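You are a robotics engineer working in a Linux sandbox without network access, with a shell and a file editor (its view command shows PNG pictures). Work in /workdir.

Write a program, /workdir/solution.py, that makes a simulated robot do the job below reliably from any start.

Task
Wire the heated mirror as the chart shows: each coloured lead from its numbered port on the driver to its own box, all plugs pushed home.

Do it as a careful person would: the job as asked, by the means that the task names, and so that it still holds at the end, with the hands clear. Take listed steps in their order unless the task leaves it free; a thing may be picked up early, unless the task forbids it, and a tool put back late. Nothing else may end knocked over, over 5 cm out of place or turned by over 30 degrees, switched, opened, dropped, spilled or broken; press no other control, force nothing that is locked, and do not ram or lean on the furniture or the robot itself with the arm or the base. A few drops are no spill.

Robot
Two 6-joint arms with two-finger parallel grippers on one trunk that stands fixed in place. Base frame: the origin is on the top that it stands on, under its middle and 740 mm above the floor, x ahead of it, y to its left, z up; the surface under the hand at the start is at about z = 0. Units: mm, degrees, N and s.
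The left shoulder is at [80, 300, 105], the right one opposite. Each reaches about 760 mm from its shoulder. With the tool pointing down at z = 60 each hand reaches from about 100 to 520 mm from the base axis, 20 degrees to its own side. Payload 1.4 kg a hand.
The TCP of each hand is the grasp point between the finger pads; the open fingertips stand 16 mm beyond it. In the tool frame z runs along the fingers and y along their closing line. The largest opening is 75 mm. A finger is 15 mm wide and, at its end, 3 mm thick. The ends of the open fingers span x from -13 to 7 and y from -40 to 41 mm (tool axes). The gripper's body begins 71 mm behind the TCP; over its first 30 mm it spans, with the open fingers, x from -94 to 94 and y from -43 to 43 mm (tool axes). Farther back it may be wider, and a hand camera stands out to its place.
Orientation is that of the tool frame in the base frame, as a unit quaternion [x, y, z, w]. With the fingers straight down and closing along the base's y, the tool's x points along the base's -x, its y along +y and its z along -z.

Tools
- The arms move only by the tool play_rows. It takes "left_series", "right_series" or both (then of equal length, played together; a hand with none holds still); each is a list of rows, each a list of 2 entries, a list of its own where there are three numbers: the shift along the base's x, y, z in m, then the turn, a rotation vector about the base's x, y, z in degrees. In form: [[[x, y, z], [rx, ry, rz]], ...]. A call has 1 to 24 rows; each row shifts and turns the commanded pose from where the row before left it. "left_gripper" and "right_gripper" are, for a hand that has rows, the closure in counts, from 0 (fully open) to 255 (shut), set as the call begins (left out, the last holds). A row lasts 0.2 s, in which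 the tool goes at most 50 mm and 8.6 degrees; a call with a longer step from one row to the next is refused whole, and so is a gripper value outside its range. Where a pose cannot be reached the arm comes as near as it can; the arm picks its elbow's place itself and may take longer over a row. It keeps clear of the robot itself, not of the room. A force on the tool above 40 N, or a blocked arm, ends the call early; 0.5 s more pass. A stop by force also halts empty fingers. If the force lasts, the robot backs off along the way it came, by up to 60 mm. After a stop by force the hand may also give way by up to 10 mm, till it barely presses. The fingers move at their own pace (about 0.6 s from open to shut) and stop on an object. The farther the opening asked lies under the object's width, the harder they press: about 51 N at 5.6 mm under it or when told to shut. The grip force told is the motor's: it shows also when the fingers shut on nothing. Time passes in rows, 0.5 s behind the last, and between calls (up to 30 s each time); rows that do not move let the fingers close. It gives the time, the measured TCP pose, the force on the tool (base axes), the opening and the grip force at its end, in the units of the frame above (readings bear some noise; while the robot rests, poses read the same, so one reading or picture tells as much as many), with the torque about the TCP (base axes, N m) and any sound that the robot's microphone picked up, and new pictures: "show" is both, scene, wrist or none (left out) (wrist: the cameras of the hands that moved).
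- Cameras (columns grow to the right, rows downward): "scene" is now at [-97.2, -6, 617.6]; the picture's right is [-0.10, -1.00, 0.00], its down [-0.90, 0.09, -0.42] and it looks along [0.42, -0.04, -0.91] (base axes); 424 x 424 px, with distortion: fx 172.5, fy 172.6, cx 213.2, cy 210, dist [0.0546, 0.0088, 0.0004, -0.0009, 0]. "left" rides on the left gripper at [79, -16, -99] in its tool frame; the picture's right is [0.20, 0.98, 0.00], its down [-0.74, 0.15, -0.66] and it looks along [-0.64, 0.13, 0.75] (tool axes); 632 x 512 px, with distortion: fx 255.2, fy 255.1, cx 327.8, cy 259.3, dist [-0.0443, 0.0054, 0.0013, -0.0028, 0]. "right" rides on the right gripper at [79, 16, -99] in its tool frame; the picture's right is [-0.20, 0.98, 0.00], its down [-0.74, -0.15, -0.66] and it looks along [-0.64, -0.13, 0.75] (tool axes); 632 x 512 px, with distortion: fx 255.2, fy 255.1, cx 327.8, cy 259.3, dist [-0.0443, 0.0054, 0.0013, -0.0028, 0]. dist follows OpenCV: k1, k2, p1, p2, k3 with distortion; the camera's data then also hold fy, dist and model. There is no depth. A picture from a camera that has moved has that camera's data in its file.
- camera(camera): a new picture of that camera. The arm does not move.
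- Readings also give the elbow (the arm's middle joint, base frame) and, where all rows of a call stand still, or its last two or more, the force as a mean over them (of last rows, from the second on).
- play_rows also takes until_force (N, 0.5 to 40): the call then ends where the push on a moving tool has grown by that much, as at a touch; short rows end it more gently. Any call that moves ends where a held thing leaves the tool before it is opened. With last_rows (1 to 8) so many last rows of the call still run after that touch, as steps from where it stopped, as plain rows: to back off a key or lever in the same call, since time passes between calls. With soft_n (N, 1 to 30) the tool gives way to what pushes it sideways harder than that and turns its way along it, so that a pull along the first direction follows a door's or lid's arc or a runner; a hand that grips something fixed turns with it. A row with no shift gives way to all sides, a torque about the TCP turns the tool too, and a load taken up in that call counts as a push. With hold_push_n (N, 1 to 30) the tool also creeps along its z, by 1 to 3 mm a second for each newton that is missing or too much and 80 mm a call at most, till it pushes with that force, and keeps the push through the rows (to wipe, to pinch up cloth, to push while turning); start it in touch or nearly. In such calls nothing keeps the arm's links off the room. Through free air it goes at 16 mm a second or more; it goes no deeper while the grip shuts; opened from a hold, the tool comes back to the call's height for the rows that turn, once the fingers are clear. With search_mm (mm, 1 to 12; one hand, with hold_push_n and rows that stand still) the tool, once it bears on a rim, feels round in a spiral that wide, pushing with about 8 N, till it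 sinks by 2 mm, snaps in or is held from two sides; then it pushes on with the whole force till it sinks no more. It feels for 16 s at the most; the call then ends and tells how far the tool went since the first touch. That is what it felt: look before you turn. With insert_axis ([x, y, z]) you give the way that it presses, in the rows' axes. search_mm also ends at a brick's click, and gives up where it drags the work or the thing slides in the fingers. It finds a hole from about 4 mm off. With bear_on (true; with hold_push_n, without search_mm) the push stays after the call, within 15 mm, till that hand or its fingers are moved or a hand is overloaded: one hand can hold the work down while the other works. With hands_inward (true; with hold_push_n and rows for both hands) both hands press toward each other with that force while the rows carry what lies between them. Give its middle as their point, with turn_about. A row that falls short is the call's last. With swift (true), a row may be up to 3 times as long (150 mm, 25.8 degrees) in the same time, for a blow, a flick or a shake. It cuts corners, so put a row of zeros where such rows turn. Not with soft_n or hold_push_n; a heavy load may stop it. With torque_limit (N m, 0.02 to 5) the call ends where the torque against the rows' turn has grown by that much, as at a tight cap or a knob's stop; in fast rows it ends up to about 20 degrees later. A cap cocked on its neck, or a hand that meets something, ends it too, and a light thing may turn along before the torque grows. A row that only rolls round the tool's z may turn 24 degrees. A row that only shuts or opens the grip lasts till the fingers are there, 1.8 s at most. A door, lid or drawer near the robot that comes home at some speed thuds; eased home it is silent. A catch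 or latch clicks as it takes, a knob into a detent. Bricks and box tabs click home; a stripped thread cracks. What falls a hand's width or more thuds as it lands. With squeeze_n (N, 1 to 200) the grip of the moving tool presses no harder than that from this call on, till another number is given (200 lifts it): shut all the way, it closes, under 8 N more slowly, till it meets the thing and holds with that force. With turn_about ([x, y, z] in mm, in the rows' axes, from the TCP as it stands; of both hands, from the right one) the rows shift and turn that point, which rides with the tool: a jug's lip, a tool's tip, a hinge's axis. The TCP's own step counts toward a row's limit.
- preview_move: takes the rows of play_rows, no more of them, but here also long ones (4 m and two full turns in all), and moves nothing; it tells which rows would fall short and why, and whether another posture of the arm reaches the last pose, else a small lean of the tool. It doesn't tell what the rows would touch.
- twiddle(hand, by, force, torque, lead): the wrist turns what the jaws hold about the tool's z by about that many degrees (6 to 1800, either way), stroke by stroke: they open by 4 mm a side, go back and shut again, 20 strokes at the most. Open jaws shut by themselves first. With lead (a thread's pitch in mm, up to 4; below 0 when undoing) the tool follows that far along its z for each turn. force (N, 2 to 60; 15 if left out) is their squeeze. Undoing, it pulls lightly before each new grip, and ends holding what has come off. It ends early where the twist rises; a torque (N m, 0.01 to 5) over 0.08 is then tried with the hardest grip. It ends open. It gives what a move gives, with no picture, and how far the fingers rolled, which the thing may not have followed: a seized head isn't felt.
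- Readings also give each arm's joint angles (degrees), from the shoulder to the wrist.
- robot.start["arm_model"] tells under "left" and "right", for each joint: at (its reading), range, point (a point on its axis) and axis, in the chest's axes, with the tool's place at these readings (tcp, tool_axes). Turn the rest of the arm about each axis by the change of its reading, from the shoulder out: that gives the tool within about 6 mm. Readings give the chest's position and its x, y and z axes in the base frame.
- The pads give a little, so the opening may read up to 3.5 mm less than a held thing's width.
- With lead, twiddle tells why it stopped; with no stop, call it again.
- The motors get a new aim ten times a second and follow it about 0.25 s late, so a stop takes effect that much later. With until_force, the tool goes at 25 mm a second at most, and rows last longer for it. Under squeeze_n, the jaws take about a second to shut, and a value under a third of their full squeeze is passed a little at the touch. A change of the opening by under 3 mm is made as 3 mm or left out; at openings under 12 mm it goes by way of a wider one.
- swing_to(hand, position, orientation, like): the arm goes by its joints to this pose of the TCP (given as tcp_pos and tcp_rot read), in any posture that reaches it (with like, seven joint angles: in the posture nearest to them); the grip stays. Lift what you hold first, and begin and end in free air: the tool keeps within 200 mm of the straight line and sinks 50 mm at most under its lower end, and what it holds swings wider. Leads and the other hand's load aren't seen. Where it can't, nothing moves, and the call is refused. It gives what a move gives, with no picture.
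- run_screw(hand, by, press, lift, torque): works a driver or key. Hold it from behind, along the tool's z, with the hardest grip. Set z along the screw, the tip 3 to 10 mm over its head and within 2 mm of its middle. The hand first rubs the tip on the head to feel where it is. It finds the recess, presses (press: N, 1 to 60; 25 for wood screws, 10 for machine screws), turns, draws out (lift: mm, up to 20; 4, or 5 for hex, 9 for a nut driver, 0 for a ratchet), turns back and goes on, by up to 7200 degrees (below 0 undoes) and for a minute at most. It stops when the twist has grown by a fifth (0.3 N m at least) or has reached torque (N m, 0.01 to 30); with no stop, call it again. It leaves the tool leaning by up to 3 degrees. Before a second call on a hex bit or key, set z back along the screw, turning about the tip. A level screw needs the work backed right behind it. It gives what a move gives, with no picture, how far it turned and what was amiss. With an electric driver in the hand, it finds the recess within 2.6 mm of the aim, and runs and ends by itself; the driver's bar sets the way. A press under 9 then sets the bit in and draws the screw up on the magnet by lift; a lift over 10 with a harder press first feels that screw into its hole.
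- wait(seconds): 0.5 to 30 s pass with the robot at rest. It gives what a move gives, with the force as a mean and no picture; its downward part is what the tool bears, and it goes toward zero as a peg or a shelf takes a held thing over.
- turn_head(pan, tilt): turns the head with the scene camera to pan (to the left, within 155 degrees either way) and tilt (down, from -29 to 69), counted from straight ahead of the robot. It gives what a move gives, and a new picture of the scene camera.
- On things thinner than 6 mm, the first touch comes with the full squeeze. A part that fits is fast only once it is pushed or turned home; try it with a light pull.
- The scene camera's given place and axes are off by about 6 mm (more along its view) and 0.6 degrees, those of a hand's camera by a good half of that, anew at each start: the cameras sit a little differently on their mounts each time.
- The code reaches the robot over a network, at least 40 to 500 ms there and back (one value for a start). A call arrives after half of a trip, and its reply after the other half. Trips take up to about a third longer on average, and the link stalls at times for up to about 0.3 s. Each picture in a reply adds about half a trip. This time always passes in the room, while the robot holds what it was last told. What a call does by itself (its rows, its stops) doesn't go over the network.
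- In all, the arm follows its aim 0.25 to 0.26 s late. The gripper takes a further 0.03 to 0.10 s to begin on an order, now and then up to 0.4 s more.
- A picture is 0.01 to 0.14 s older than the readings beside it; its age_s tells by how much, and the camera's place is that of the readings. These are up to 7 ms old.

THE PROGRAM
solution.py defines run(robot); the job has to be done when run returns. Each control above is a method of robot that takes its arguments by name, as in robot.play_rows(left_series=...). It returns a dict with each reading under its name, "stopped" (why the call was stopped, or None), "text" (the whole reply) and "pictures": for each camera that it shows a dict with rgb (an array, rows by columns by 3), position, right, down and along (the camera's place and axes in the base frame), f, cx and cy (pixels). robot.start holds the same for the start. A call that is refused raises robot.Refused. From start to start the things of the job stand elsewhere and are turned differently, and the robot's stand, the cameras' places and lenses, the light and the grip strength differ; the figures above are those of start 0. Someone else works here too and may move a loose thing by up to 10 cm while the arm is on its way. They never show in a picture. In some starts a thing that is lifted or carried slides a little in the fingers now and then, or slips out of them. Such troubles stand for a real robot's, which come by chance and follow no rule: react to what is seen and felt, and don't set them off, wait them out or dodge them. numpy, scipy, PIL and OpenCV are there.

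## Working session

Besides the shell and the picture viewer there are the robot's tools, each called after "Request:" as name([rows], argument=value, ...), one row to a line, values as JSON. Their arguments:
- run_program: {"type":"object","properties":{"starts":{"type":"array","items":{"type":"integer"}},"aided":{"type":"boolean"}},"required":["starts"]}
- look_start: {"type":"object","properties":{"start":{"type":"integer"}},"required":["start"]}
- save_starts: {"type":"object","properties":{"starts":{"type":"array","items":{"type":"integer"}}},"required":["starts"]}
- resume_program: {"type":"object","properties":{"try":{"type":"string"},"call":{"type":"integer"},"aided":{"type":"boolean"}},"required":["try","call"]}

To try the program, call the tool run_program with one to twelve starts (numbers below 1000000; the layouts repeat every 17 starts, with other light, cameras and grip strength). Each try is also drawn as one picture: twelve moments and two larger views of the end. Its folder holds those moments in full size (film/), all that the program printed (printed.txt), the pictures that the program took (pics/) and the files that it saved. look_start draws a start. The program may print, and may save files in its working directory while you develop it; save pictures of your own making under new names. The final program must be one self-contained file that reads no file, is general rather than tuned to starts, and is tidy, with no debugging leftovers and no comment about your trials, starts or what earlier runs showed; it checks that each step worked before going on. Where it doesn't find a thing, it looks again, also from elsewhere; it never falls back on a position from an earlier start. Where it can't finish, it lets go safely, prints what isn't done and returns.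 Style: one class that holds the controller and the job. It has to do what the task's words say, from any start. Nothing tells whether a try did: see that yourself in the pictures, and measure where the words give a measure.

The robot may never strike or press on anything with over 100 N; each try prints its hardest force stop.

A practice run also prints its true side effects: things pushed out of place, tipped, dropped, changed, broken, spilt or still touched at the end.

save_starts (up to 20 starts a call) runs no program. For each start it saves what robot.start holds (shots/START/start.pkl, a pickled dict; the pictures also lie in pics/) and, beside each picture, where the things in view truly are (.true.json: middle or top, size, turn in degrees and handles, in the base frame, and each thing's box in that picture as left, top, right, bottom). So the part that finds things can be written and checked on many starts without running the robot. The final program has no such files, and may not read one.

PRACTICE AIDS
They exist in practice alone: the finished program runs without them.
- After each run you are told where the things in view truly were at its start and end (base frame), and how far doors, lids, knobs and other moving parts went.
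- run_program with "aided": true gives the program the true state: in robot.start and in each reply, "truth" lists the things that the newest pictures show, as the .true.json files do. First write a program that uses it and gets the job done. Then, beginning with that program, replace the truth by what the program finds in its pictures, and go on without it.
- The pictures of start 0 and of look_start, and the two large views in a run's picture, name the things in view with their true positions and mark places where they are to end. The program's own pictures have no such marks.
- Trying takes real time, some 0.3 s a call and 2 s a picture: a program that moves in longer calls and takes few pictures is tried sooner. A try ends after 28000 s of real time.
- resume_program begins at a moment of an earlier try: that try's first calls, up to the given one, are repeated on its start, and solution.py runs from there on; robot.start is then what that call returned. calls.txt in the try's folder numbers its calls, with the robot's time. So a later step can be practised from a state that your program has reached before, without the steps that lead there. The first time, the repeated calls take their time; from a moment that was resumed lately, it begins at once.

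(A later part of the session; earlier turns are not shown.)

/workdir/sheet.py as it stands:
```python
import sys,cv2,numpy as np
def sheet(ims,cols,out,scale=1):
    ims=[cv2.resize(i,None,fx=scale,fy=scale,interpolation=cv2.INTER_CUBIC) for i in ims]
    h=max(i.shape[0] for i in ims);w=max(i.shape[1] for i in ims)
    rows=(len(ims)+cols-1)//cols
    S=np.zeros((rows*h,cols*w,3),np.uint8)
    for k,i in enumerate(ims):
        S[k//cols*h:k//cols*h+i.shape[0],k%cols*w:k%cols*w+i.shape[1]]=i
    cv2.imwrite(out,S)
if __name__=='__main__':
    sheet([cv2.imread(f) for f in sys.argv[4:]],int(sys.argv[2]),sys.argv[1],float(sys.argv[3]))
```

View /workdir/v/a.png

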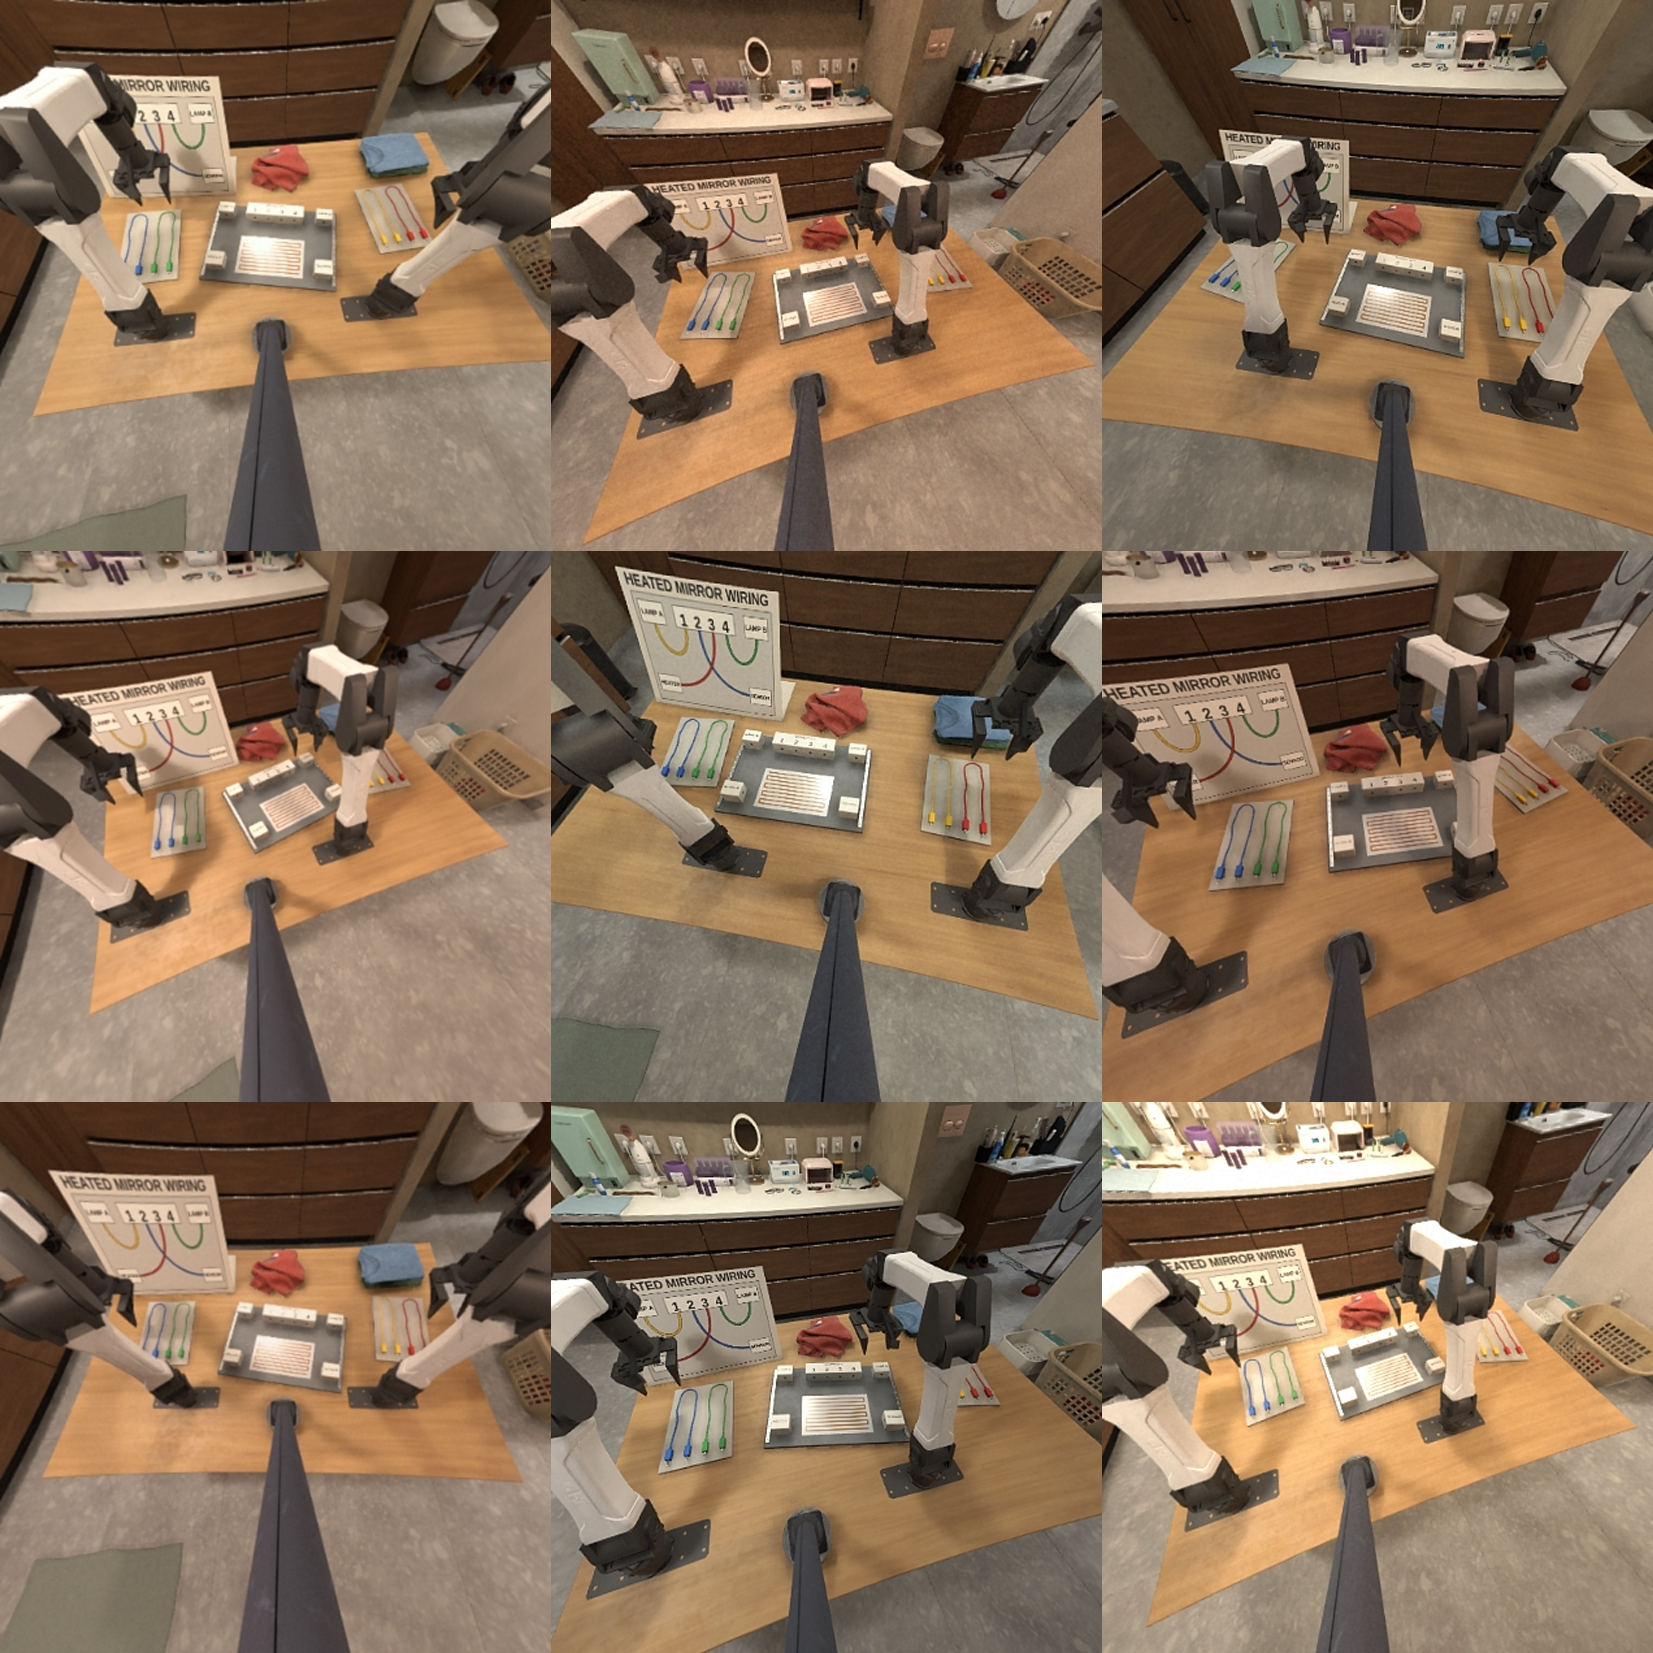

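View /workdir/v/b.png

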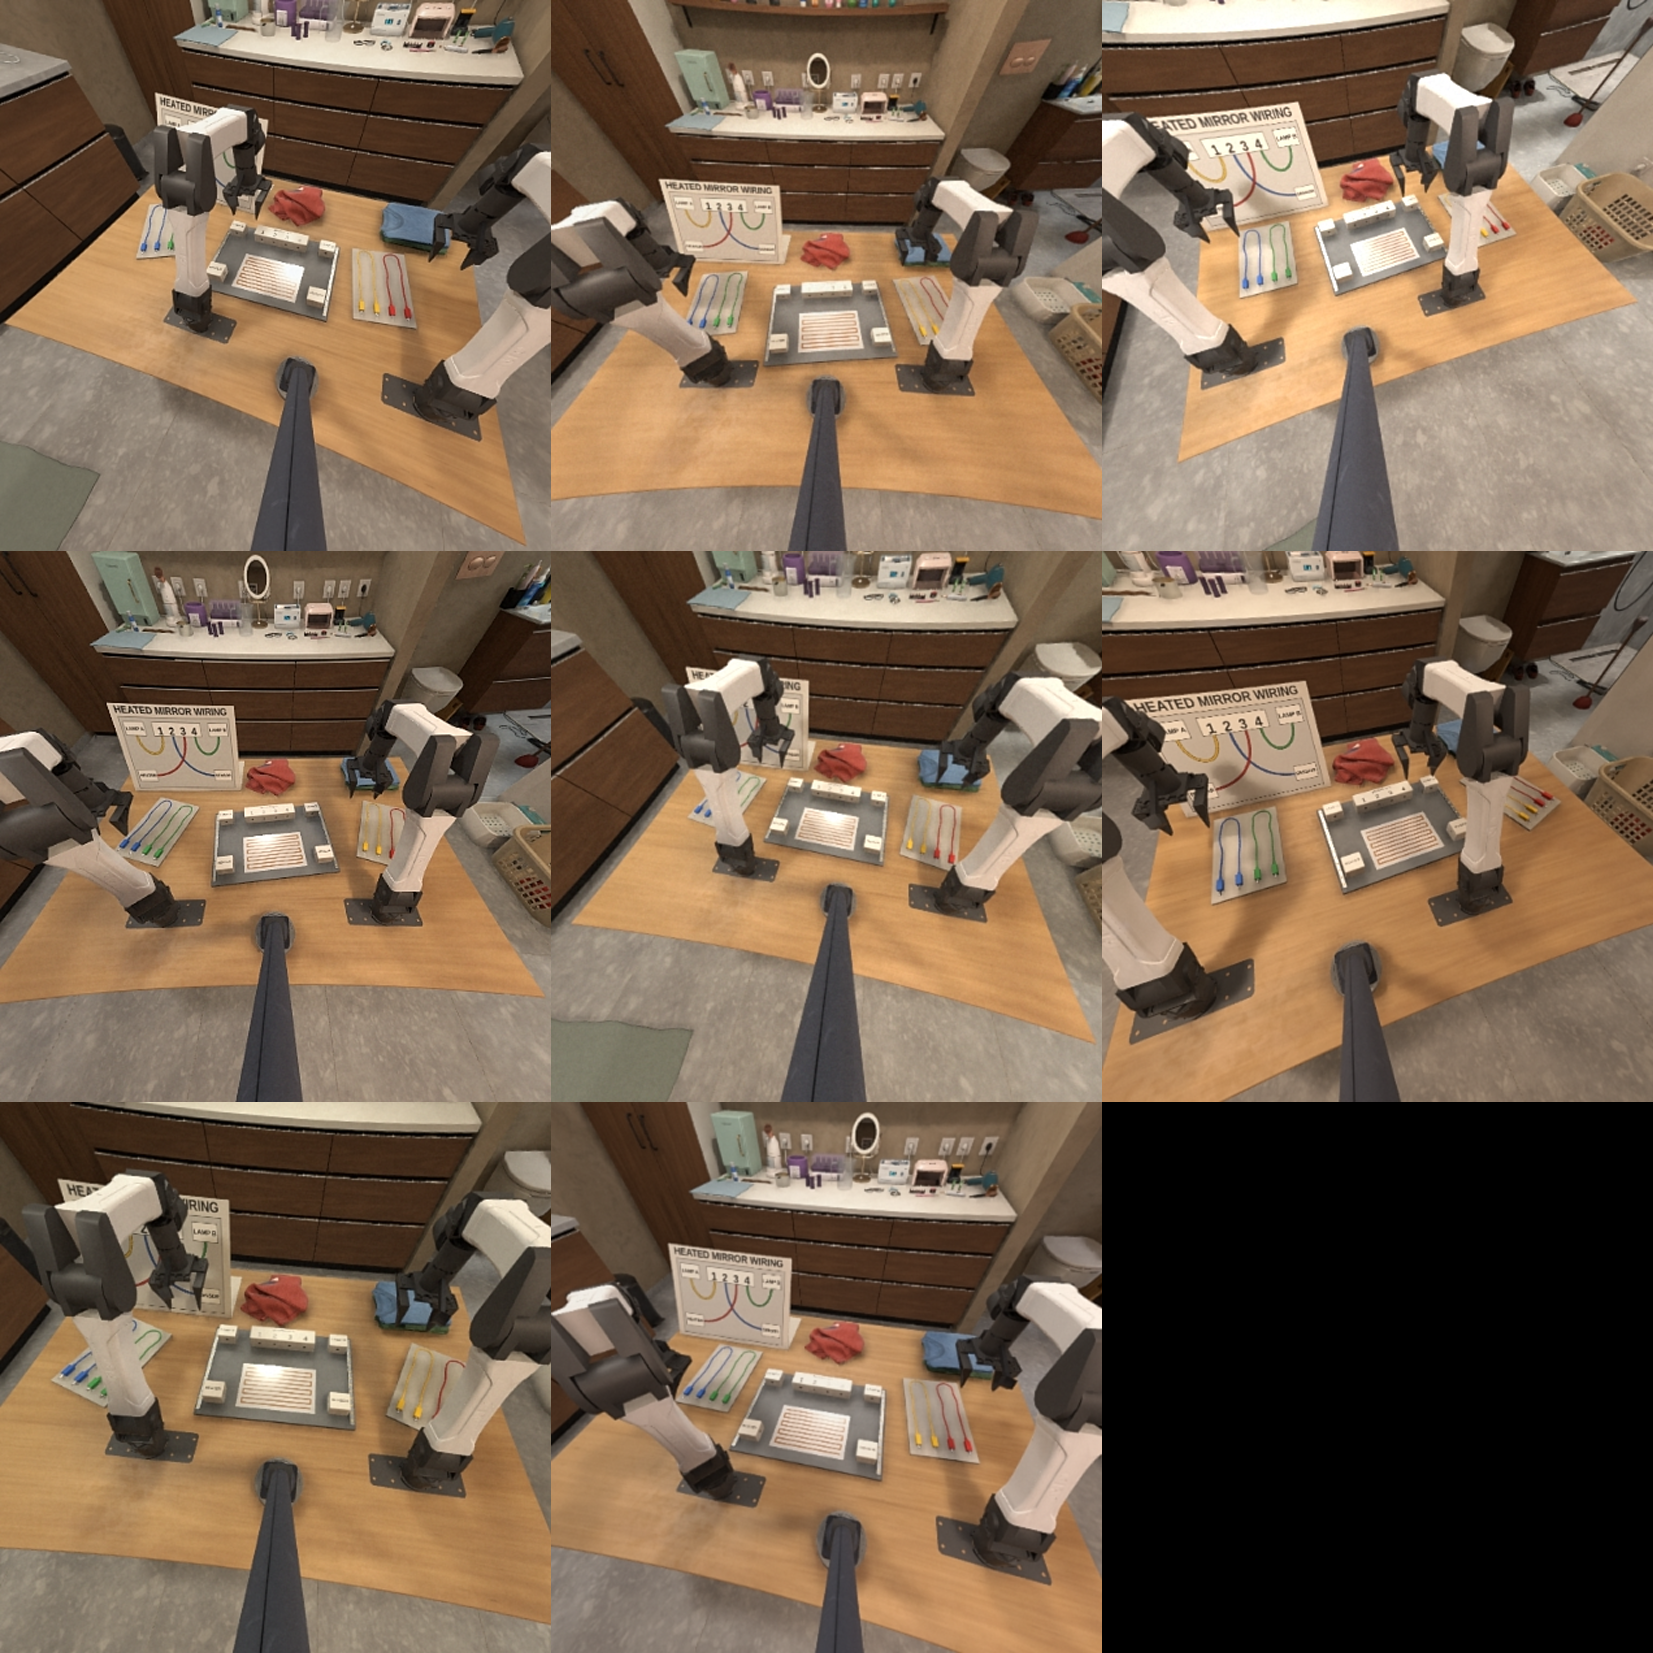

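```bash
cd /workdir; python3 - <<'E'
import cv2
i=cv2.imread('shots/4/pics/000_scene.png')
cv2.imwrite('v/a.png',cv2.resize(i[0:240,40:360],None,fx=4.5,fy=4.5,interpolation=cv2.INTER_CUBIC))
E
python3 sheet.py v/b.png 3 1 shots/{3,5,9}/pics/000_right.png shots/{4,6,9}/pics/000_left.png; cat shots/9/pics/000_left.true.json
```

```text
{"time_s": 0.0, "things": [{"name": "yellow lead", "centre": [372.0, -124.0, 11.0], "corners": [[457.0, -122.0, 10.0], [452.0, -92.0, 10.0], [271.0, -120.0, 15.0], [278.0, -161.0, 15.0]], "top_z": 15.0}, {"name": "yellow plug", "centre": [249.0, -123.0, 15.0], "size": [13.0, 13.0, 48.0], "yaw": -80.0, "tilt": 90, "foot_top_z": [8.0, 21.0]}, {"name": "yellow plug", "centre": [256.0, -165.0, 15.0], "size": [13.0, 13.0, 48.0], "yaw": -80.0, "tilt": 90, "foot_top_z": [8.0, 21.0]}, {"name": "blue lead", "centre": [346.0, 632.0, 11.0], "corners": [[425.0, 654.0, 10.0], [417.0, 680.0, 10.0], [248.0, 608.0, 15.0], [266.0, 570.0, 15.0]], "top_z": 15.0, "box": [626, 219, 657, 281]}, {"name": "blue plug", "centre": [226.0, 597.0, 15.0], "size": [13.0, 13.0, 52.0], "yaw": -64.0, "tilt": 90, "foot_top_z": [8.0, 21.0]}, {"name": "blue plug", "centre": [244.0, 559.0, 15.0], "size": [13.0, 13.0, 52.0], "yaw": -64.0, "tilt": 90, "foot_top_z": [8.0, 21.0]}, {"name": "red lead", "centre": [386.0, -206.0, 11.0], "corners": [[469.0, -208.0, 10.0], [461.0, -173.0, 10.0], [285.0, -202.0, 15.0], [292.0, -244.0, 15.0]], "top_z": 15.0}, {"name": "red plug", "centre": [263.0, -206.0, 15.0], "size": [13.0, 13.0, 48.0], "yaw": -80.0, "tilt": 90, "foot_top_z": [8.0, 21.0]}, {"name": "red plug", "centre": [270.0, -247.0, 15.0], "size": [13.0, 13.0, 48.0], "yaw": -80.0, "tilt": 90, "foot_top_z": [8.0, 21.0]}, {"name": "green lead", "centre": [383.0, 556.0, 11.0], "corners":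 [[463.0, 572.0, 10.0], [449.0, 606.0, 10.0], [284.0, 532.0, 15.0], [302.0, 494.0, 15.0]], "top_z": 15.0, "box": [543, 120, 657, 293]}, {"name": "green plug", "centre": [265.0, 522.0, 15.0], "size": [13.0, 13.0, 48.0], "yaw": -64.0, "tilt": 90, "foot_top_z": [8.0, 21.0]}, {"name": "green plug", "centre": [283.0, 485.0, 15.0], "size": [13.0, 13.0, 48.0], "yaw": -64.0, "tilt": 90, "foot_top_z": [8.0, 21.0], "box": [609, 42, 653, 126]}, {"name": "heated mirror", "centre": [303.0, 167.0, 27.0], "size": [400.0, 280.0, 54.0], "yaw": -87.0, "tilt": 0, "foot_top_z": [0.0, 54.0], "box": [-9, -8, 505, 234]}, {"name": "cable board", "centre": [349.0, -170.0, 4.0], "size": [170.0, 260.0, 8.0], "yaw": -80.0, "tilt": 0, "foot_top_z": [0.0, 8.0]}, {"name": "folded blue t-shirt", "centre": [618.0, -247.0, 31.0], "size": [189.0, 229.0, 21.0], "yaw": 1.0, "tilt": 0, "foot_top_z": [21.0, 42.0]}, {"name": "folded green t-shirt", "centre": [615.0, -249.0, 10.0], "size": [189.0, 229.0, 21.0], "yaw": -1.0, "tilt": 0, "foot_top_z": [-2.0, 22.0]}]}
```

View /workdir/v/a.png

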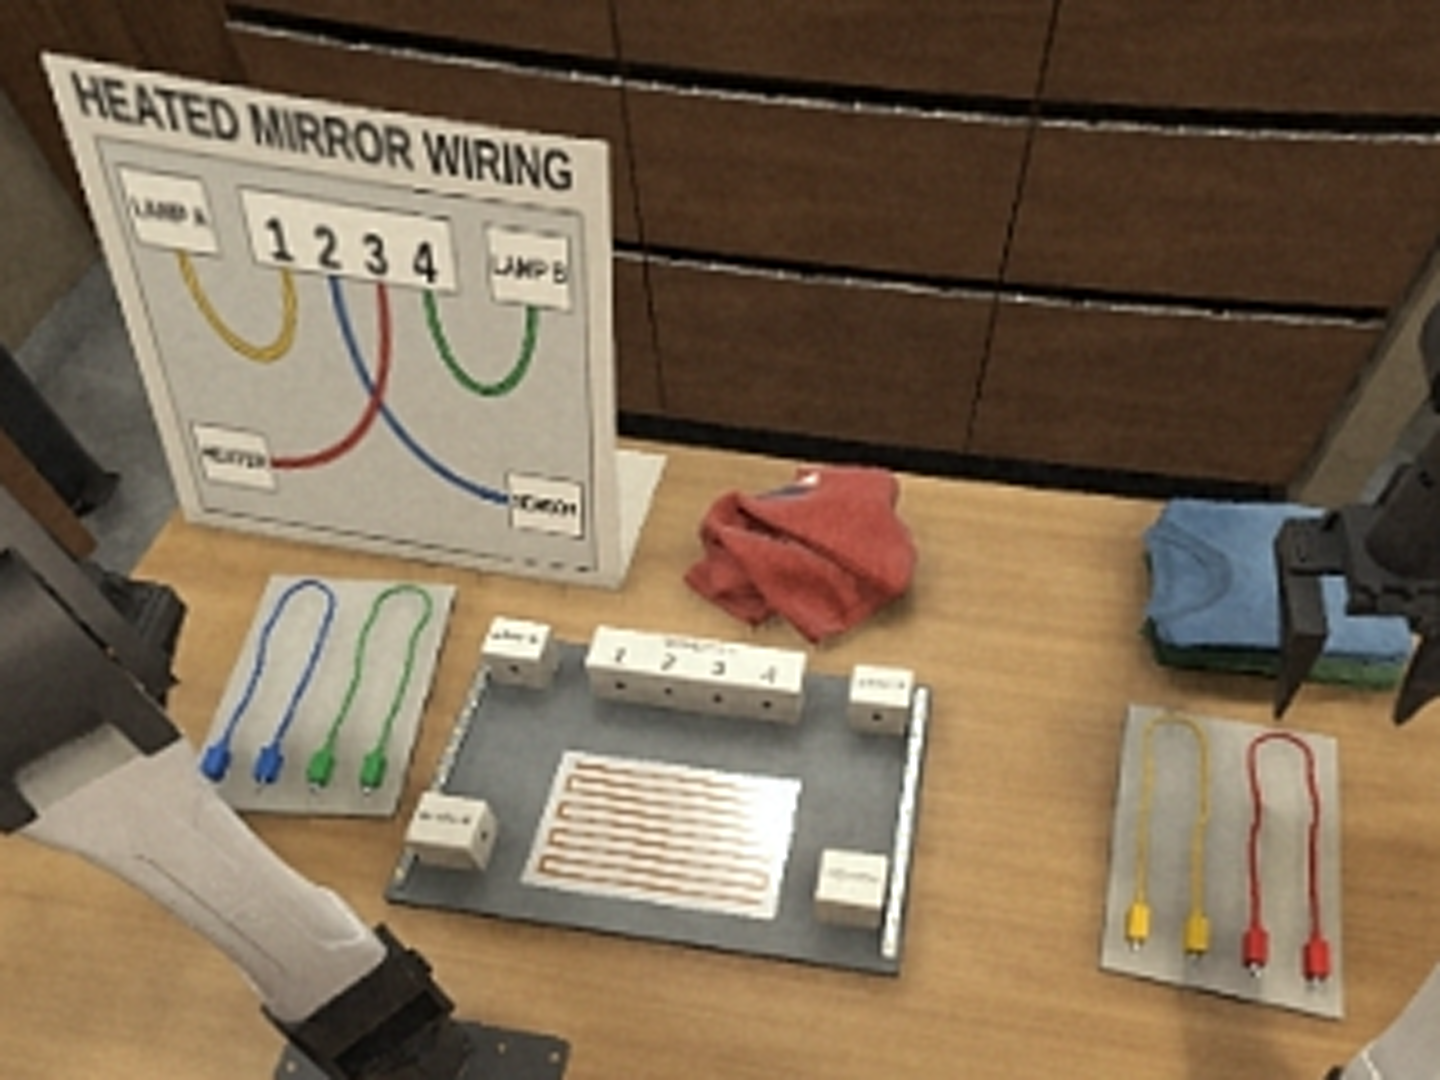

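View /workdir/v/b.png

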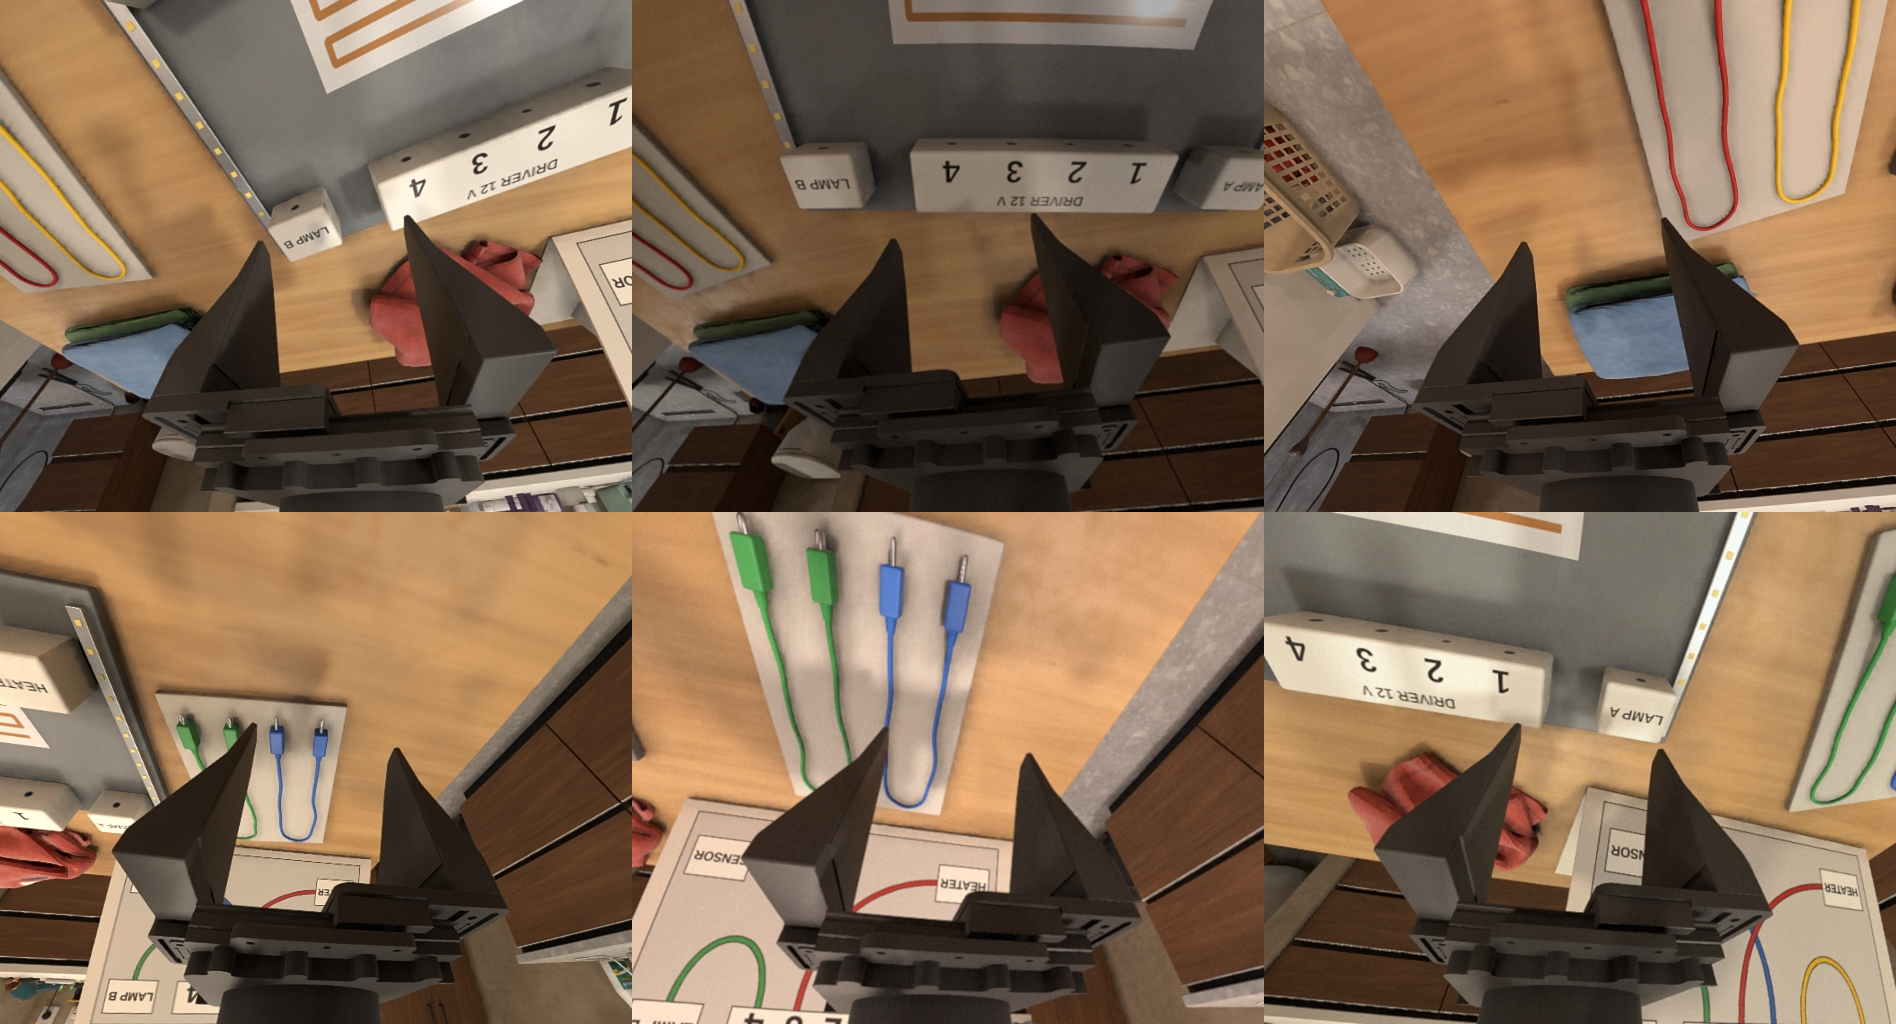

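```bash
cd /workdir; cat > kin.py <<'E'
import numpy as np
from scipy.spatial.transform import Rotation as Rot
def rv(v):
    v=np.asarray(v,float); a=np.linalg.norm(v)
    if a<1e-12: return np.eye(3)
    k=v/a; K=np.array([[0,-k[2],k[1]],[k[2],0,-k[0]],[-k[1],k[0],0]])
    return np.eye(3)+np.sin(a)*K+(1-np.cos(a))*K@K
def lg(R): return Rot.from_matrix(R).as_rotvec()
def Rz(d): return rv([0,0,np.radians(d)])
def Ry(d): return rv([0,np.radians(d),0])
def Rx(d): return rv([np.radians(d),0,0])
DOWN=np.diag([-1.,1,-1])
class Arm:
    def __init__(s,start,hand):
        m=start['arm_model'][hand]; idx=[0,1,3,4,5,6]; s.idx=idx
        c=np.array(start['chest position'])
        s.at=np.array(m['at'])[idx]; s.rng=np.array(m['range'])[idx]
        s.pt=np.array(m['point'])[idx]+c; s.ax=np.array(m['axis'])[idx]; s.ax/=np.linalg.norm(s.ax,axis=1)[:,None]
        s.tcp=np.array(m['tcp'])+c; s.R0=Rot.from_matrix(np.array(m['tool_axes']).T).as_matrix()
    def fk(s,q,full=False):
        R=np.eye(3);t=np.zeros(3);P=[];A=[]
        for p,a,d in zip(s.pt,s.ax,np.radians(q-s.at)):
            P.append(R@p+t);A.append(R@a)
            Q=rv(a*d); t=t+R@(p-Q@p); R=R@Q
        p=R@s.tcp+t
        if full: return p,R@s.R0,np.array(P),np.array(A)
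        return p,R@s.R0
    def ik(s,p,R,q0=None,margin=2):
        q=np.array(s.at if q0 is None else q0,float)
        for it in range(60):
            pp,RR,P,A=s.fk(q,True)
            e=np.r_[p-pp,200*lg(R@RR.T)]
            if np.linalg.norm(e)<.05: break
            J=np.r_[np.cross(A,pp-P).T,200*A.T]
            d=np.linalg.solve(J.T@J+25*np.eye(6),J.T@e)
            d*=min(1,.4/np.abs(d).max())
            q=np.clip(q+np.degrees(d),s.rng[:,0]+margin,s.rng[:,1]-margin)
        return q,np.linalg.norm(e)
E
python3 - <<'E'
import pickle,numpy as np
from kin import *
np.set_printoptions(precision=1,suppress=True,linewidth=150)
d=pickle.load(open('shots/0/start.pkl','rb'))
for h in ['left','right']:
    a=Arm(d,h)
    q=np.array([0,0,90,0,90,0.])
    print(h,*a.fk(q,True),sep='\n')
a=Arm(d,'left')
for tilt in [-20,0,15,30]:
  for r in range(100,700,50):
    q,e=a.ik(np.array([60+r,300,34]),Ry(-tilt)@DOWN)
    print(tilt,r,q,round(e,1))
E
```

```text
left
[565.3 299.8 384.9]
[[ 0. -0.  1.]
 [ 0.  1.  0.]
 [-1.  0.  0.]]
[[ 60.  299.8  64. ]
 [ 80.  299.7 104.9]
 [ 80.  299.8 369. ]
 [325.  299.8 428.9]
 [399.1 299.8 468.4]
 [434.3 299.9 428.9]]
[[ 0.  0. -1.]
 [-0.  1.  0.]
 [-0.  1.  0.]
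 [-0.  1.  0.]
 [-0. -0.  1.]
 [-1. -0. -0.]]
right
[ 565.2 -300.2  384.9]
[[ 0. -0.  1.]
 [-0.  1.  0.]
 [-1. -0.  0.]]
[[  60.  -300.2   64. ]
 [  80.  -300.2  104.9]
 [  79.9 -300.2  369. ]
 [ 325.  -300.1  428.9]
 [ 398.9 -300.2  468.4]
 [ 434.2 -300.2  428.9]]
[[ 0.  0.  1.]
 [-0.  1.  0.]
 [-0.  1.  0.]
 [-0.  1. -0.]
 [-0. -0. -1.]
 [ 1.  0.  0.]]
-20 100 [ -0.1  -3.5 136.6  66.9  90.   -0.1] 0.0
-20 150 [ -0.    7.2 125.6  67.3  90.   -0. ] 0.0
-20 200 [ -0.   17.1 113.1  69.8  90.   -0. ] 0.0
-20 250 [-0.  27.  98.9 74.  90.  -0. ] 0.0
-20 300 [-0.  37.6 82.1 80.3 90.  -0. ] 0.0
-20 350 [-0.  50.3 59.9 86.  90.  -0. ] 20.9
-20 400 [-0.  76.2  6.9 86.  90.  -0. ] 101.8
-20 450 [-0.  64.8 30.6 77.4 90.  -0. ] 125.2
-20 500 [-0.  66.2 30.2 76.  90.  -0. ] 108.3
-20 550 [-0.  67.3 30.2 75.4 90.  -0. ] 114.8
-20 600 [-0.  68.2 30.2 75.  90.  -0. ] 142.1
-20 650 [-0.  69.  30.2 74.8 90.  -0. ] 180.4
0 100 [ -0.1 -26.9 145.8  61.1  90.   -0.1] 0.0
0 150 [ -0.1 -13.7 137.7  56.1  90.   -0.1] 0.0
0 200 [ -0.   -2.1 127.9  54.3  90.   -0. ] 0.0
0 250 [ -0.    8.5 116.6  54.9  90.   -0. ] 0.0
0 300 [ -0.   18.8 103.6  57.6  90.   -0. ] 0.0
0 350 [-0.  29.3 88.4 62.3 90.  -0. ] 0.0
0 400 [-0.  41.1 69.4 69.5 90.  -0. ] 0.0
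0 450 [-0.  57.8 39.4 82.8 90.  -0. ] 0.0
0 500 [-0.  63.4 30.5 76.5 90.  -0. ] 45.1
0 550 [-0.  65.  30.2 75.  90.  -0. ] 56.5
0 600 [-0.  66.2 30.2 74.5 90.  -0. ] 99.9
0 650 [-0.  67.2 30.2 74.3 90.  -0. ] 149.3
15 100 [ -0.1 -46.6 152.3  59.2  90.   -0.1] 0.0
15 150 [ -0.1 -31.  147.1  49.   90.   -0.1] 0.0
15 200 [ -0.1 -17.4 139.5  42.9  90.   -0.1] 0.0
15 250 [ -0.   -5.5 130.2  40.3  90.   -0. ] 0.0
15 300 [ -0.    5.4 119.3  40.3  90.   -0. ] 0.0
15 350 [ -0.   15.7 106.9  42.4  90.   -0. ] 0.0
15 400 [-0.  26.2 92.4 46.5 90.  -0. ] 0.0
15 450 [-0.  37.5 74.6 52.9 90.  -0. ] 0.0
15 500 [-0.  52.1 49.3 63.6 90.  -0. ] 0.0
15 550 [-0.  63.2 30.2 71.  90.  -0. ] 21.6
15 600 [-0.  64.7 30.2 68.5 90.  -0. ] 65.2
15 650 [-0.  66.  30.2 66.3 90.  -0. ] 109.1
30 100 [ -0.2 -68.7 157.9  60.8  89.9  -0.2] 0.0
30 150 [ -0.1 -50.6 156.2  44.4  89.9  -0.1] 0.0
30 200 [ -0.1 -33.8 151.4  32.5  90.   -0.1] 0.0
30 250 [ -0.1 -19.4 144.   25.4  90.   -0. ] 0.0
30 300 [ -0.   -7.  134.8  22.2  90.   -0. ] 0.0
30 350 [ -0.    4.  124.2  21.9  90.   -0. ] 0.0
30 400 [ -0.   14.3 112.   23.7  90.   -0. ] 0.0
30 450 [-0.  24.4 98.1 27.5 90.  -0. ] 0.0
30 500 [-0.  35.2 81.5 33.3 90.  -0. ] 0.0
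30 550 [-0.  48.  59.7 42.3 90.  -0. ] 0.0
30 600 [-0.  68.1 22.3 59.4 90.  -0. ] 9.6
30 650 [-0.  65.8 30.2 52.8 90.  -0. ] 50.7
```

```bash
cd /workdir; cat > devbase.py <<'E'
import pickle, os
np.set_printoptions(precision=1,suppress=True,linewidth=170)
class Dev:
    def __init__(s,robot):
        s.r=robot; s.last=robot.start; s.log=[]
        s.arm={h:Arm(robot.start,h) for h in ('left','right')} if 'arm_model' in robot.start else None
    def call(s,name,tag='',**k):
        o=getattr(s.r,name)(**k)
        if 'left_tcp_pos' in o: s.last=o
        s.log.append((name,tag,k,o)); return o
    def save(s): pickle.dump(s.log,open('log.pkl','wb'))
    def pose(s,h): return np.array(s.last[h+'_tcp_pos']),Rot.from_quat(s.last[h+'_tcp_rot']).as_matrix()
    def show(s,h,tag=''):
        o=s.last;p,R=s.pose(h)
        print(tag,'t',o['time'],p,np.degrees(lg(R@DOWN.T)),'F',o[h+'_force'],'gap',o[h+'_finger_gap'],o[h+'_gripper_force'],'q',o[h+'_joint angles'],o['stopped'] or '')
    def shift(s,h,d,w=(0,0,0),step=30,rest=1,tag='',**k):
        d=np.array(d,float);w=np.array(w,float)
        n=int(max(1,np.ceil(np.linalg.norm(d)/step),np.ceil(np.linalg.norm(w)/8)))
        rows=[[list(d/n/1000),list(w/n)]]*n+[[[0,0,0],[0,0,0]]]*rest
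        if 'grip' in k: k[h+'_gripper']=k.pop('grip')
        while len(rows)>24:
            s.call('play_rows',**{h+'_series':rows[:24]});rows=rows[24:]
        return s.call('play_rows',tag,**{h+'_series':rows},**k)
    def go(s,h,p,R,**k):
        p0,R0=s.pose(h)
        return s.shift(h,np.array(p)-p0,np.degrees(lg(R@R0.T)),**k)
E
cat > mk.sh <<'E'
#!/bin/bash
cat kin.py devbase.py "$@" > solution.py
E
chmod +x mk.sh
cat > e1.py <<'E'
def run(robot):
    s=Dev(robot)
    print([ (k) for k in robot.start])
    M=[t for t in robot.start['truth'] if t['name']=='heated mirror'][0]; print(M)
    c=np.array(M['centre'],float);c[2]=0;Q=Rz(M['yaw']+90)
    V=[('left',(60,100,110),0,0),('left',(60,0,110),0,0),('left',(40,60,75),0,10),('left',(-20,80,160),0,10),('left',(-70,110,90),60,0),('left',(-70,0,100),-90,0),('left',(-40,0,220),0,0),('left',(20,150,75),0,0),('left',None,0,0),
       ('right',(60,-100,110),0,0),('right',(60,0,110),0,0),('right',(40,-60,75),0,10),('right',(-20,-80,160),0,10),('right',(-70,-110,90),-60,0),('right',(-70,0,100),90,0),('right',(-70,70,75),90,0),('right',(20,-150,75),0,0)]
    for h,p,yaw,tilt in V:
        if p is None:
            s.go(h,[250,400,150],DOWN);continue
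        P=c+Q@np.array(p);R=Q@Rz(yaw)@Ry(-tilt)@DOWN
        print('want',P,s.arm[h].ik(P,R))
        s.go(h,P,R,show='wrist',tag='v');s.show(h)
    print(s.last['text'])
    s.save()
E
./mk.sh e1.py
```

```text
(no output)
```

Request:
run_program(starts=[0], aided=true)

```text
start 0: the program ran to its end; ended at 45 s after 17 calls; force stops 0; side effects: none; picture: runs/003_start0/film.png
truly, at the start (base frame, mm): yellow lead middle [384.0, -384.0, 11.0]; yellow plug middle [262.0, -372.0, 15.0], turned -86.0 degrees; yellow plug middle [265.0, -414.0, 15.0], turned -86.0 degrees; blue lead middle [352.0, 390.0, 11.0]; blue plug middle [230.0, 365.0, 15.0], turned -88.0 degrees; red lead middle [390.0, -468.0, 11.0]; red plug middle [268.0, -456.0, 15.0], turned -86.0 degrees; red plug middle [271.0, -498.0, 15.0], turned -86.0 degrees; green lead middle [355.0, 306.0, 11.0]; green plug middle [234.0, 323.0, 15.0], turned -88.0 degrees; green plug middle [235.0, 281.0, 15.0], turned -88.0 degrees; lead board middle [324.0, 347.0, 4.0], turned -88.0 degrees; cable board middle [357.0, -429.0, 4.0], turned -86.0 degrees; wiring chart middle [612.0, 290.0, 133.0], turned -92.0 degrees; heated mirror middle [288.0, -26.0, 27.0], turned -101.0 degrees; folded green t-shirt middle [615.0, -499.0, 10.0], turned -1.0 degrees
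truly, at the end (base frame, mm): yellow lead middle [384.0, -384.0, 11.0]; yellow plug middle [262.0, -372.0, 15.0], turned -86.0 degrees; yellow plug middle [265.0, -414.0, 15.0], turned -86.0 degrees; blue lead middle [352.0, 390.0, 11.0]; blue plug middle [229.0, 407.0, 15.0], turned -88.0 degrees; blue plug middle [230.0, 365.0, 15.0], turned -88.0 degrees; red lead middle [390.0, -468.0, 11.0]; red plug middle [268.0, -456.0, 15.0], turned -86.0 degrees; red plug middle [271.0, -498.0, 15.0], turned -86.0 degrees; green lead middle [355.0, 306.0, 11.0]; green plug middle [234.0, 323.0, 15.0], turned -88.0 degrees; green plug middle [235.0, 281.0, 15.0], turned -88.0 degrees; heated mirror middle [288.0, -26.0, 27.0], turned -101.0 degrees; lead board middle [324.0, 347.0, 4.0], turned -88.0 degrees; cable board middle [357.0, -429.0, 4.0], turned -86.0 degrees; small red t-shirt middle [612.0, -90.0, 22.0], its own corners (two of the hem, then the upper outer ends) [[561.0, -113.0, 3.0], [616.0, -84.0, 2.0], [644.0, -152.0, 1.0], [568.0, 25.0, 2.0]], the middle of its top edge [657.0, -55.0, 2.0], 22% lying open
p 75.0 0.2 q [26.2, 16.3, 0.0, 89.0, 74.2, 89.9, 37.1] 
want [346.9 -37.4 110. ] (array([37.6, 33.5, 64.6, 81.9, 90. , 48.6]), np.float64(0.0024989754405643438))
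 t 28.6 [347.  -36.3 111.9] [  0.1   0.3 -11. ] F [-10.4, -7.9, -4.6] gap 75.0 0.2 q [37.6, 33.9, 0.0, 63.6, 82.6, 89.6, 48.6] 
want [315.8 -92.5  75. ] (array([37.2, 13.5, 99.8, 60. , 97.4, 47.8]), np.float64(0.02761855143762005))
 t 30.3 [313.7 -91.7  68.6] [ -1.5  -9.4 -11.3] F [1.6, 1.3, 1.8] gap 75.0 0.0 q [37.4, 14.1, 0.0, 100.5, 59.5, 97.4, 48.4] 
want [ 253.1 -100.7  160. ] (array([43.5,  1.9, 93.7, 78.6, 98.1, 54.1]), np.float64(0.000332896475929692))
 t 32.3 [ 255.2 -102.7  164.4] [ -1.   -9.7 -10.7] F [0.1, 0.0, -1.9] gap 75.0 0.0 q [42.8, 2.2, 0.0, 92.4, 79.7, 97.9, 53.1] 
want [ 198.3 -120.6   90. ] (array([ 42.1, -14.2, 124.9,  69.3,  90. , 113.1]), np.float64(0.0001565235521581363))
 t 35.0 [ 196.1 -120.9   89.7] [ -0.7  -1.  -71. ] F [1.5, 0.9, 1.2] gap 75.0 0.0 q [43.2, -14.2, 0.0, 124.8, 69.9, 91.0, 114.3] 
want [219.3 -12.6 100. ] (array([ 63.1,  22. ,  84. ,  74.1,  90. , -15.9]), np.float64(0.0006073883650133645))
 t 39.9 [220.1 -11.5  97.5] [ 0.1  0.  78.3] F [-0.7, -1.8, -1.9] gap 75.0 0.0 q [62.9, 22.3, 0.0, 84.1, 73.6, 89.9, -15.3] 
want [232.6  56.1  75. ] (array([ 65.6,  39.1,  63.5,  77.4,  90. , -13.4]), np.float64(0.001372481878343343))
 t 41.6 [233.7  58.1  78.5] [ 0.   0.1 79.4] F [-0.9, -3.5, -1.1] gap 75.0 0.1 q [65.6, 39.8, 0.0, 61.5, 78.8, 89.9, -13.8] 
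want [ 279.  -177.1   75. ] (array([ 23.6,   4.3, 111.6,  64.1,  90. ,  34.6]), np.float64(0.00020121907792435508))
 t 45.2 [ 276.  -179.1   71.6] [ -0.1   0.5 -10.6] F [-4.1, -1.9, -0.9] gap 75.0 0.0 q [23.4, 4.0, 0.0, 112.8, 63.6, 89.8, 34.0] 
time: 45.2
left_tcp_pos: [250.4, 404.6, 144.9]
left_tcp_rot: [-0.003, 1.0, 0.004, 0.001]
left_force: [-0.6, -1.7, -0.5]
left_moment: [0.05, -0.07, 0.06]
left_finger_gap: 75.0
left_gripper_force: 0.1
left_joint angles: [-23.8, -3.5, 0.0, 103.5, 79.7, 90.5, -23.5]
left_elbow: [63.1, 301.0, 369.0]
right_tcp_pos: [276.0, -179.1, 71.6]
right_tcp_rot: [0.092, 0.996, -0.001, -0.004]
right_force: [-4.1, -1.9, -0.9]
right_moment: [0.06, -0.02, 0.08]
right_finger_gap: 75.0
right_gripper_force: 0.0
right_joint angles: [23.4, 4.0, 0.0, 112.8, 63.6, 89.8, 34.0]
right_elbow: [95.1, -284.9, 368.0]
right joints allow a turn about the tool's z of: [80.0, -160.0]
chest position: [0.0, -0.2, 104.9]
chest axes: [[1.0, 0.0, 0.0], [0.0, 1.0, 0.0], [0.0, 0.0, 1.0]]
head pan, tilt: [-5.5, 65.0]
```

```bash
cd /workdir; ls runs/003_start0 runs/003_start0/pics | head -70; head -c 2500 runs/003_start0/printed.txt; head -30 runs/003_start0/calls.txt | cut -c1-200; python3 sheet.py v/a.png 3 1 $(ls runs/003_start0/pics/*_left.png | sed -n 2,10p)
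```

```text
runs/003_start0:
calls.txt
film
film.png
log.pkl
pics
printed.txt
solution.py

runs/003_start0/pics:
000_left.json
000_left.png
000_right.json
000_right.png
000_scene.json
000_scene.png
001_left.json
001_left.png
002_left.json
002_left.png
003_left.json
003_left.png
005_left.json
005_left.png
006_left.json
006_left.png
007_left.json
007_left.png
009_left.json
009_left.png
010_left.json
010_left.png
013_right.json
013_right.png
014_right.json
014_right.png
016_right.json
016_right.png
017_right.json
017_right.png
018_right.json
018_right.png
020_right.json
020_right.png
021_right.json
021_right.png
023_right.json
023_right.png
['stopped', 'text', 'time', 'left_tcp_pos', 'left_tcp_rot', 'left_force', 'left_moment', 'left_finger_gap', 'left_gripper_force', 'left_joint angles', 'left_elbow', 'right_tcp_pos', 'right_tcp_rot', 'right_force', 'right_moment', 'right_finger_gap', 'right_gripper_force', 'right_joint angles', 'right_elbow', 'chest position', 'chest axes', 'head pan, tilt', 'truth', 'pictures', 'arm_model']
{'name': 'heated mirror', 'centre': [288.0, -26.0, 27.0], 'size': [400.0, 280.0, 54.0], 'yaw': -101.0, 'tilt': 0, 'foot_top_z': [0.0, 54.0]}
want [366.   60.7 110. ] (array([35.3, 36.8, 59.3, 84. , 90. , 24.3]), np.float64(0.01274641860925638))
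 t 2.5 [365.5  60.9 113.1] [ -0.5  -0.3 -11. ] F [-1.7, 1.7, -0.7] gap 75.0 0.1 q [35.3, 36.1, 0.0, 59.6, 83.8, 89.8, 24.3] 
want [346.9 -37.4 110. ] (array([46.3, 62.9, 10.3, 86. , 90. , 35.3]), np.float64(63.831146433506426))
 t 4.0 [353.6  12.2 110. ] [ -0.5  -0.3 -11. ] F [-3.4, 3.2, -0.9] gap 75.0 0.0 q [41.3, 42.8, 0.0, 49.1, 87.6, 89.9, 30.3] 
want [338.7  25.3  75. ] (array([43.4, 27.3, 81. , 63.2, 95.3, 32. ]), np.float64(0.016515899120080238))
 t 5.5 [339.3  23.   70.3] [ -0.5  -9.3 -11. ] F [2.6, -2.1, 0.3] gap 75.0 0.1 q [43.6, 28.7, 0.0, 80.0, 63.6, 95.3, 32.2] 
want [283.6  56.3 160. ] (array([46. , 13.9, 80. , 77.9, 95.7, 34.6]), np.float64(0.03263291253096066))
 t 7.5 [283.3  57.9 157.6] [ -0.8  -9.9 -10.9] F [1.0, 0.2, -0.9] gap 75.0 0.2 q [45.9, 13.7, 0.0, 80.8, 77.5, 95.9, 34.5] 
want [240.3  95.3  90. ] (array([ 39.3,   0.2, 112.3,  67.4,  90. ,  88.3]), np.float64(0.04450909976482293))
 t 10.2 [240.5  95.4  93.8] [ 0.5 -0.5 48.7] F [2.2, -2.1, 0.8] gap 75.0 0.0 q [39.7, 0.3, 0.0, 111.3, 68.5, 90.6, 88.4] 
want [219.3 -12.6 100. ] (array([ 67. ,  25.6,  78.8,  75.6,  90. , -34. ]), np.float64(0.023784493642908588))
 t 15.1 [221.  -12.6 101.5] [  -0.3    0.1 -100.4] F [2.7, -4.5, 1.5] gap 75.0 0.1 q [66.6, 25.9, 0.0, 78.0, 76.1, 89.8, -33.8] 
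want [248.7 -18.4 220. ] (array([54.6, 39. , 26.9, 86. , 89.9, 43.7]), np.float64(202.79551555842767))
 t 17.1 [230.2 -14.5 142.9] [ -0.6  -0.2 -67.3] F [-0.9, 0.2, -0.6] gap 75.0 0.0 q [62.1, 30.1, 0.0, 62.1, 87.3, 89.7, -5.2] 
want [336.3 117.4  75. ] (array([30.8, 22.7, 88.6, 68.7, 90. , 19.8]), np.float64(0.00046305527854246316))
 t 19.8 [337.  116.6  81.8] [ -0.1   0.1 -11. ] F [0.0, 0.3, 0.2] gap 75.0 0.0 q [30.9, 22.9, 0.0, 86.9, 70.3, 89.9, 19.8] 
want [ 327.8 -135.6  110. ] (array([26.7, 16.7, 88.8, 74.5, 90. , 37.7]), np.float64(0.002305405742116665))
 t 26.7 [ 31 2.5 s play_rows
2 4.0 s play_rows
3 5.5 s play_rows
4 7.5 s play_rows
5 10.2 s play_rows
6 15.1 s play_rows
7 17.1 s play_rows
8 19.8 s play_rows
9 23.1 s play_rows
10 26.7 s play_rows
11 28.6 s play_rows
12 30.3 s play_rows
13 32.3 s play_rows
14 35.0 s play_rows
15 39.9 s play_rows
16 41.6 s play_rows
17 45.2 s play_rows
```

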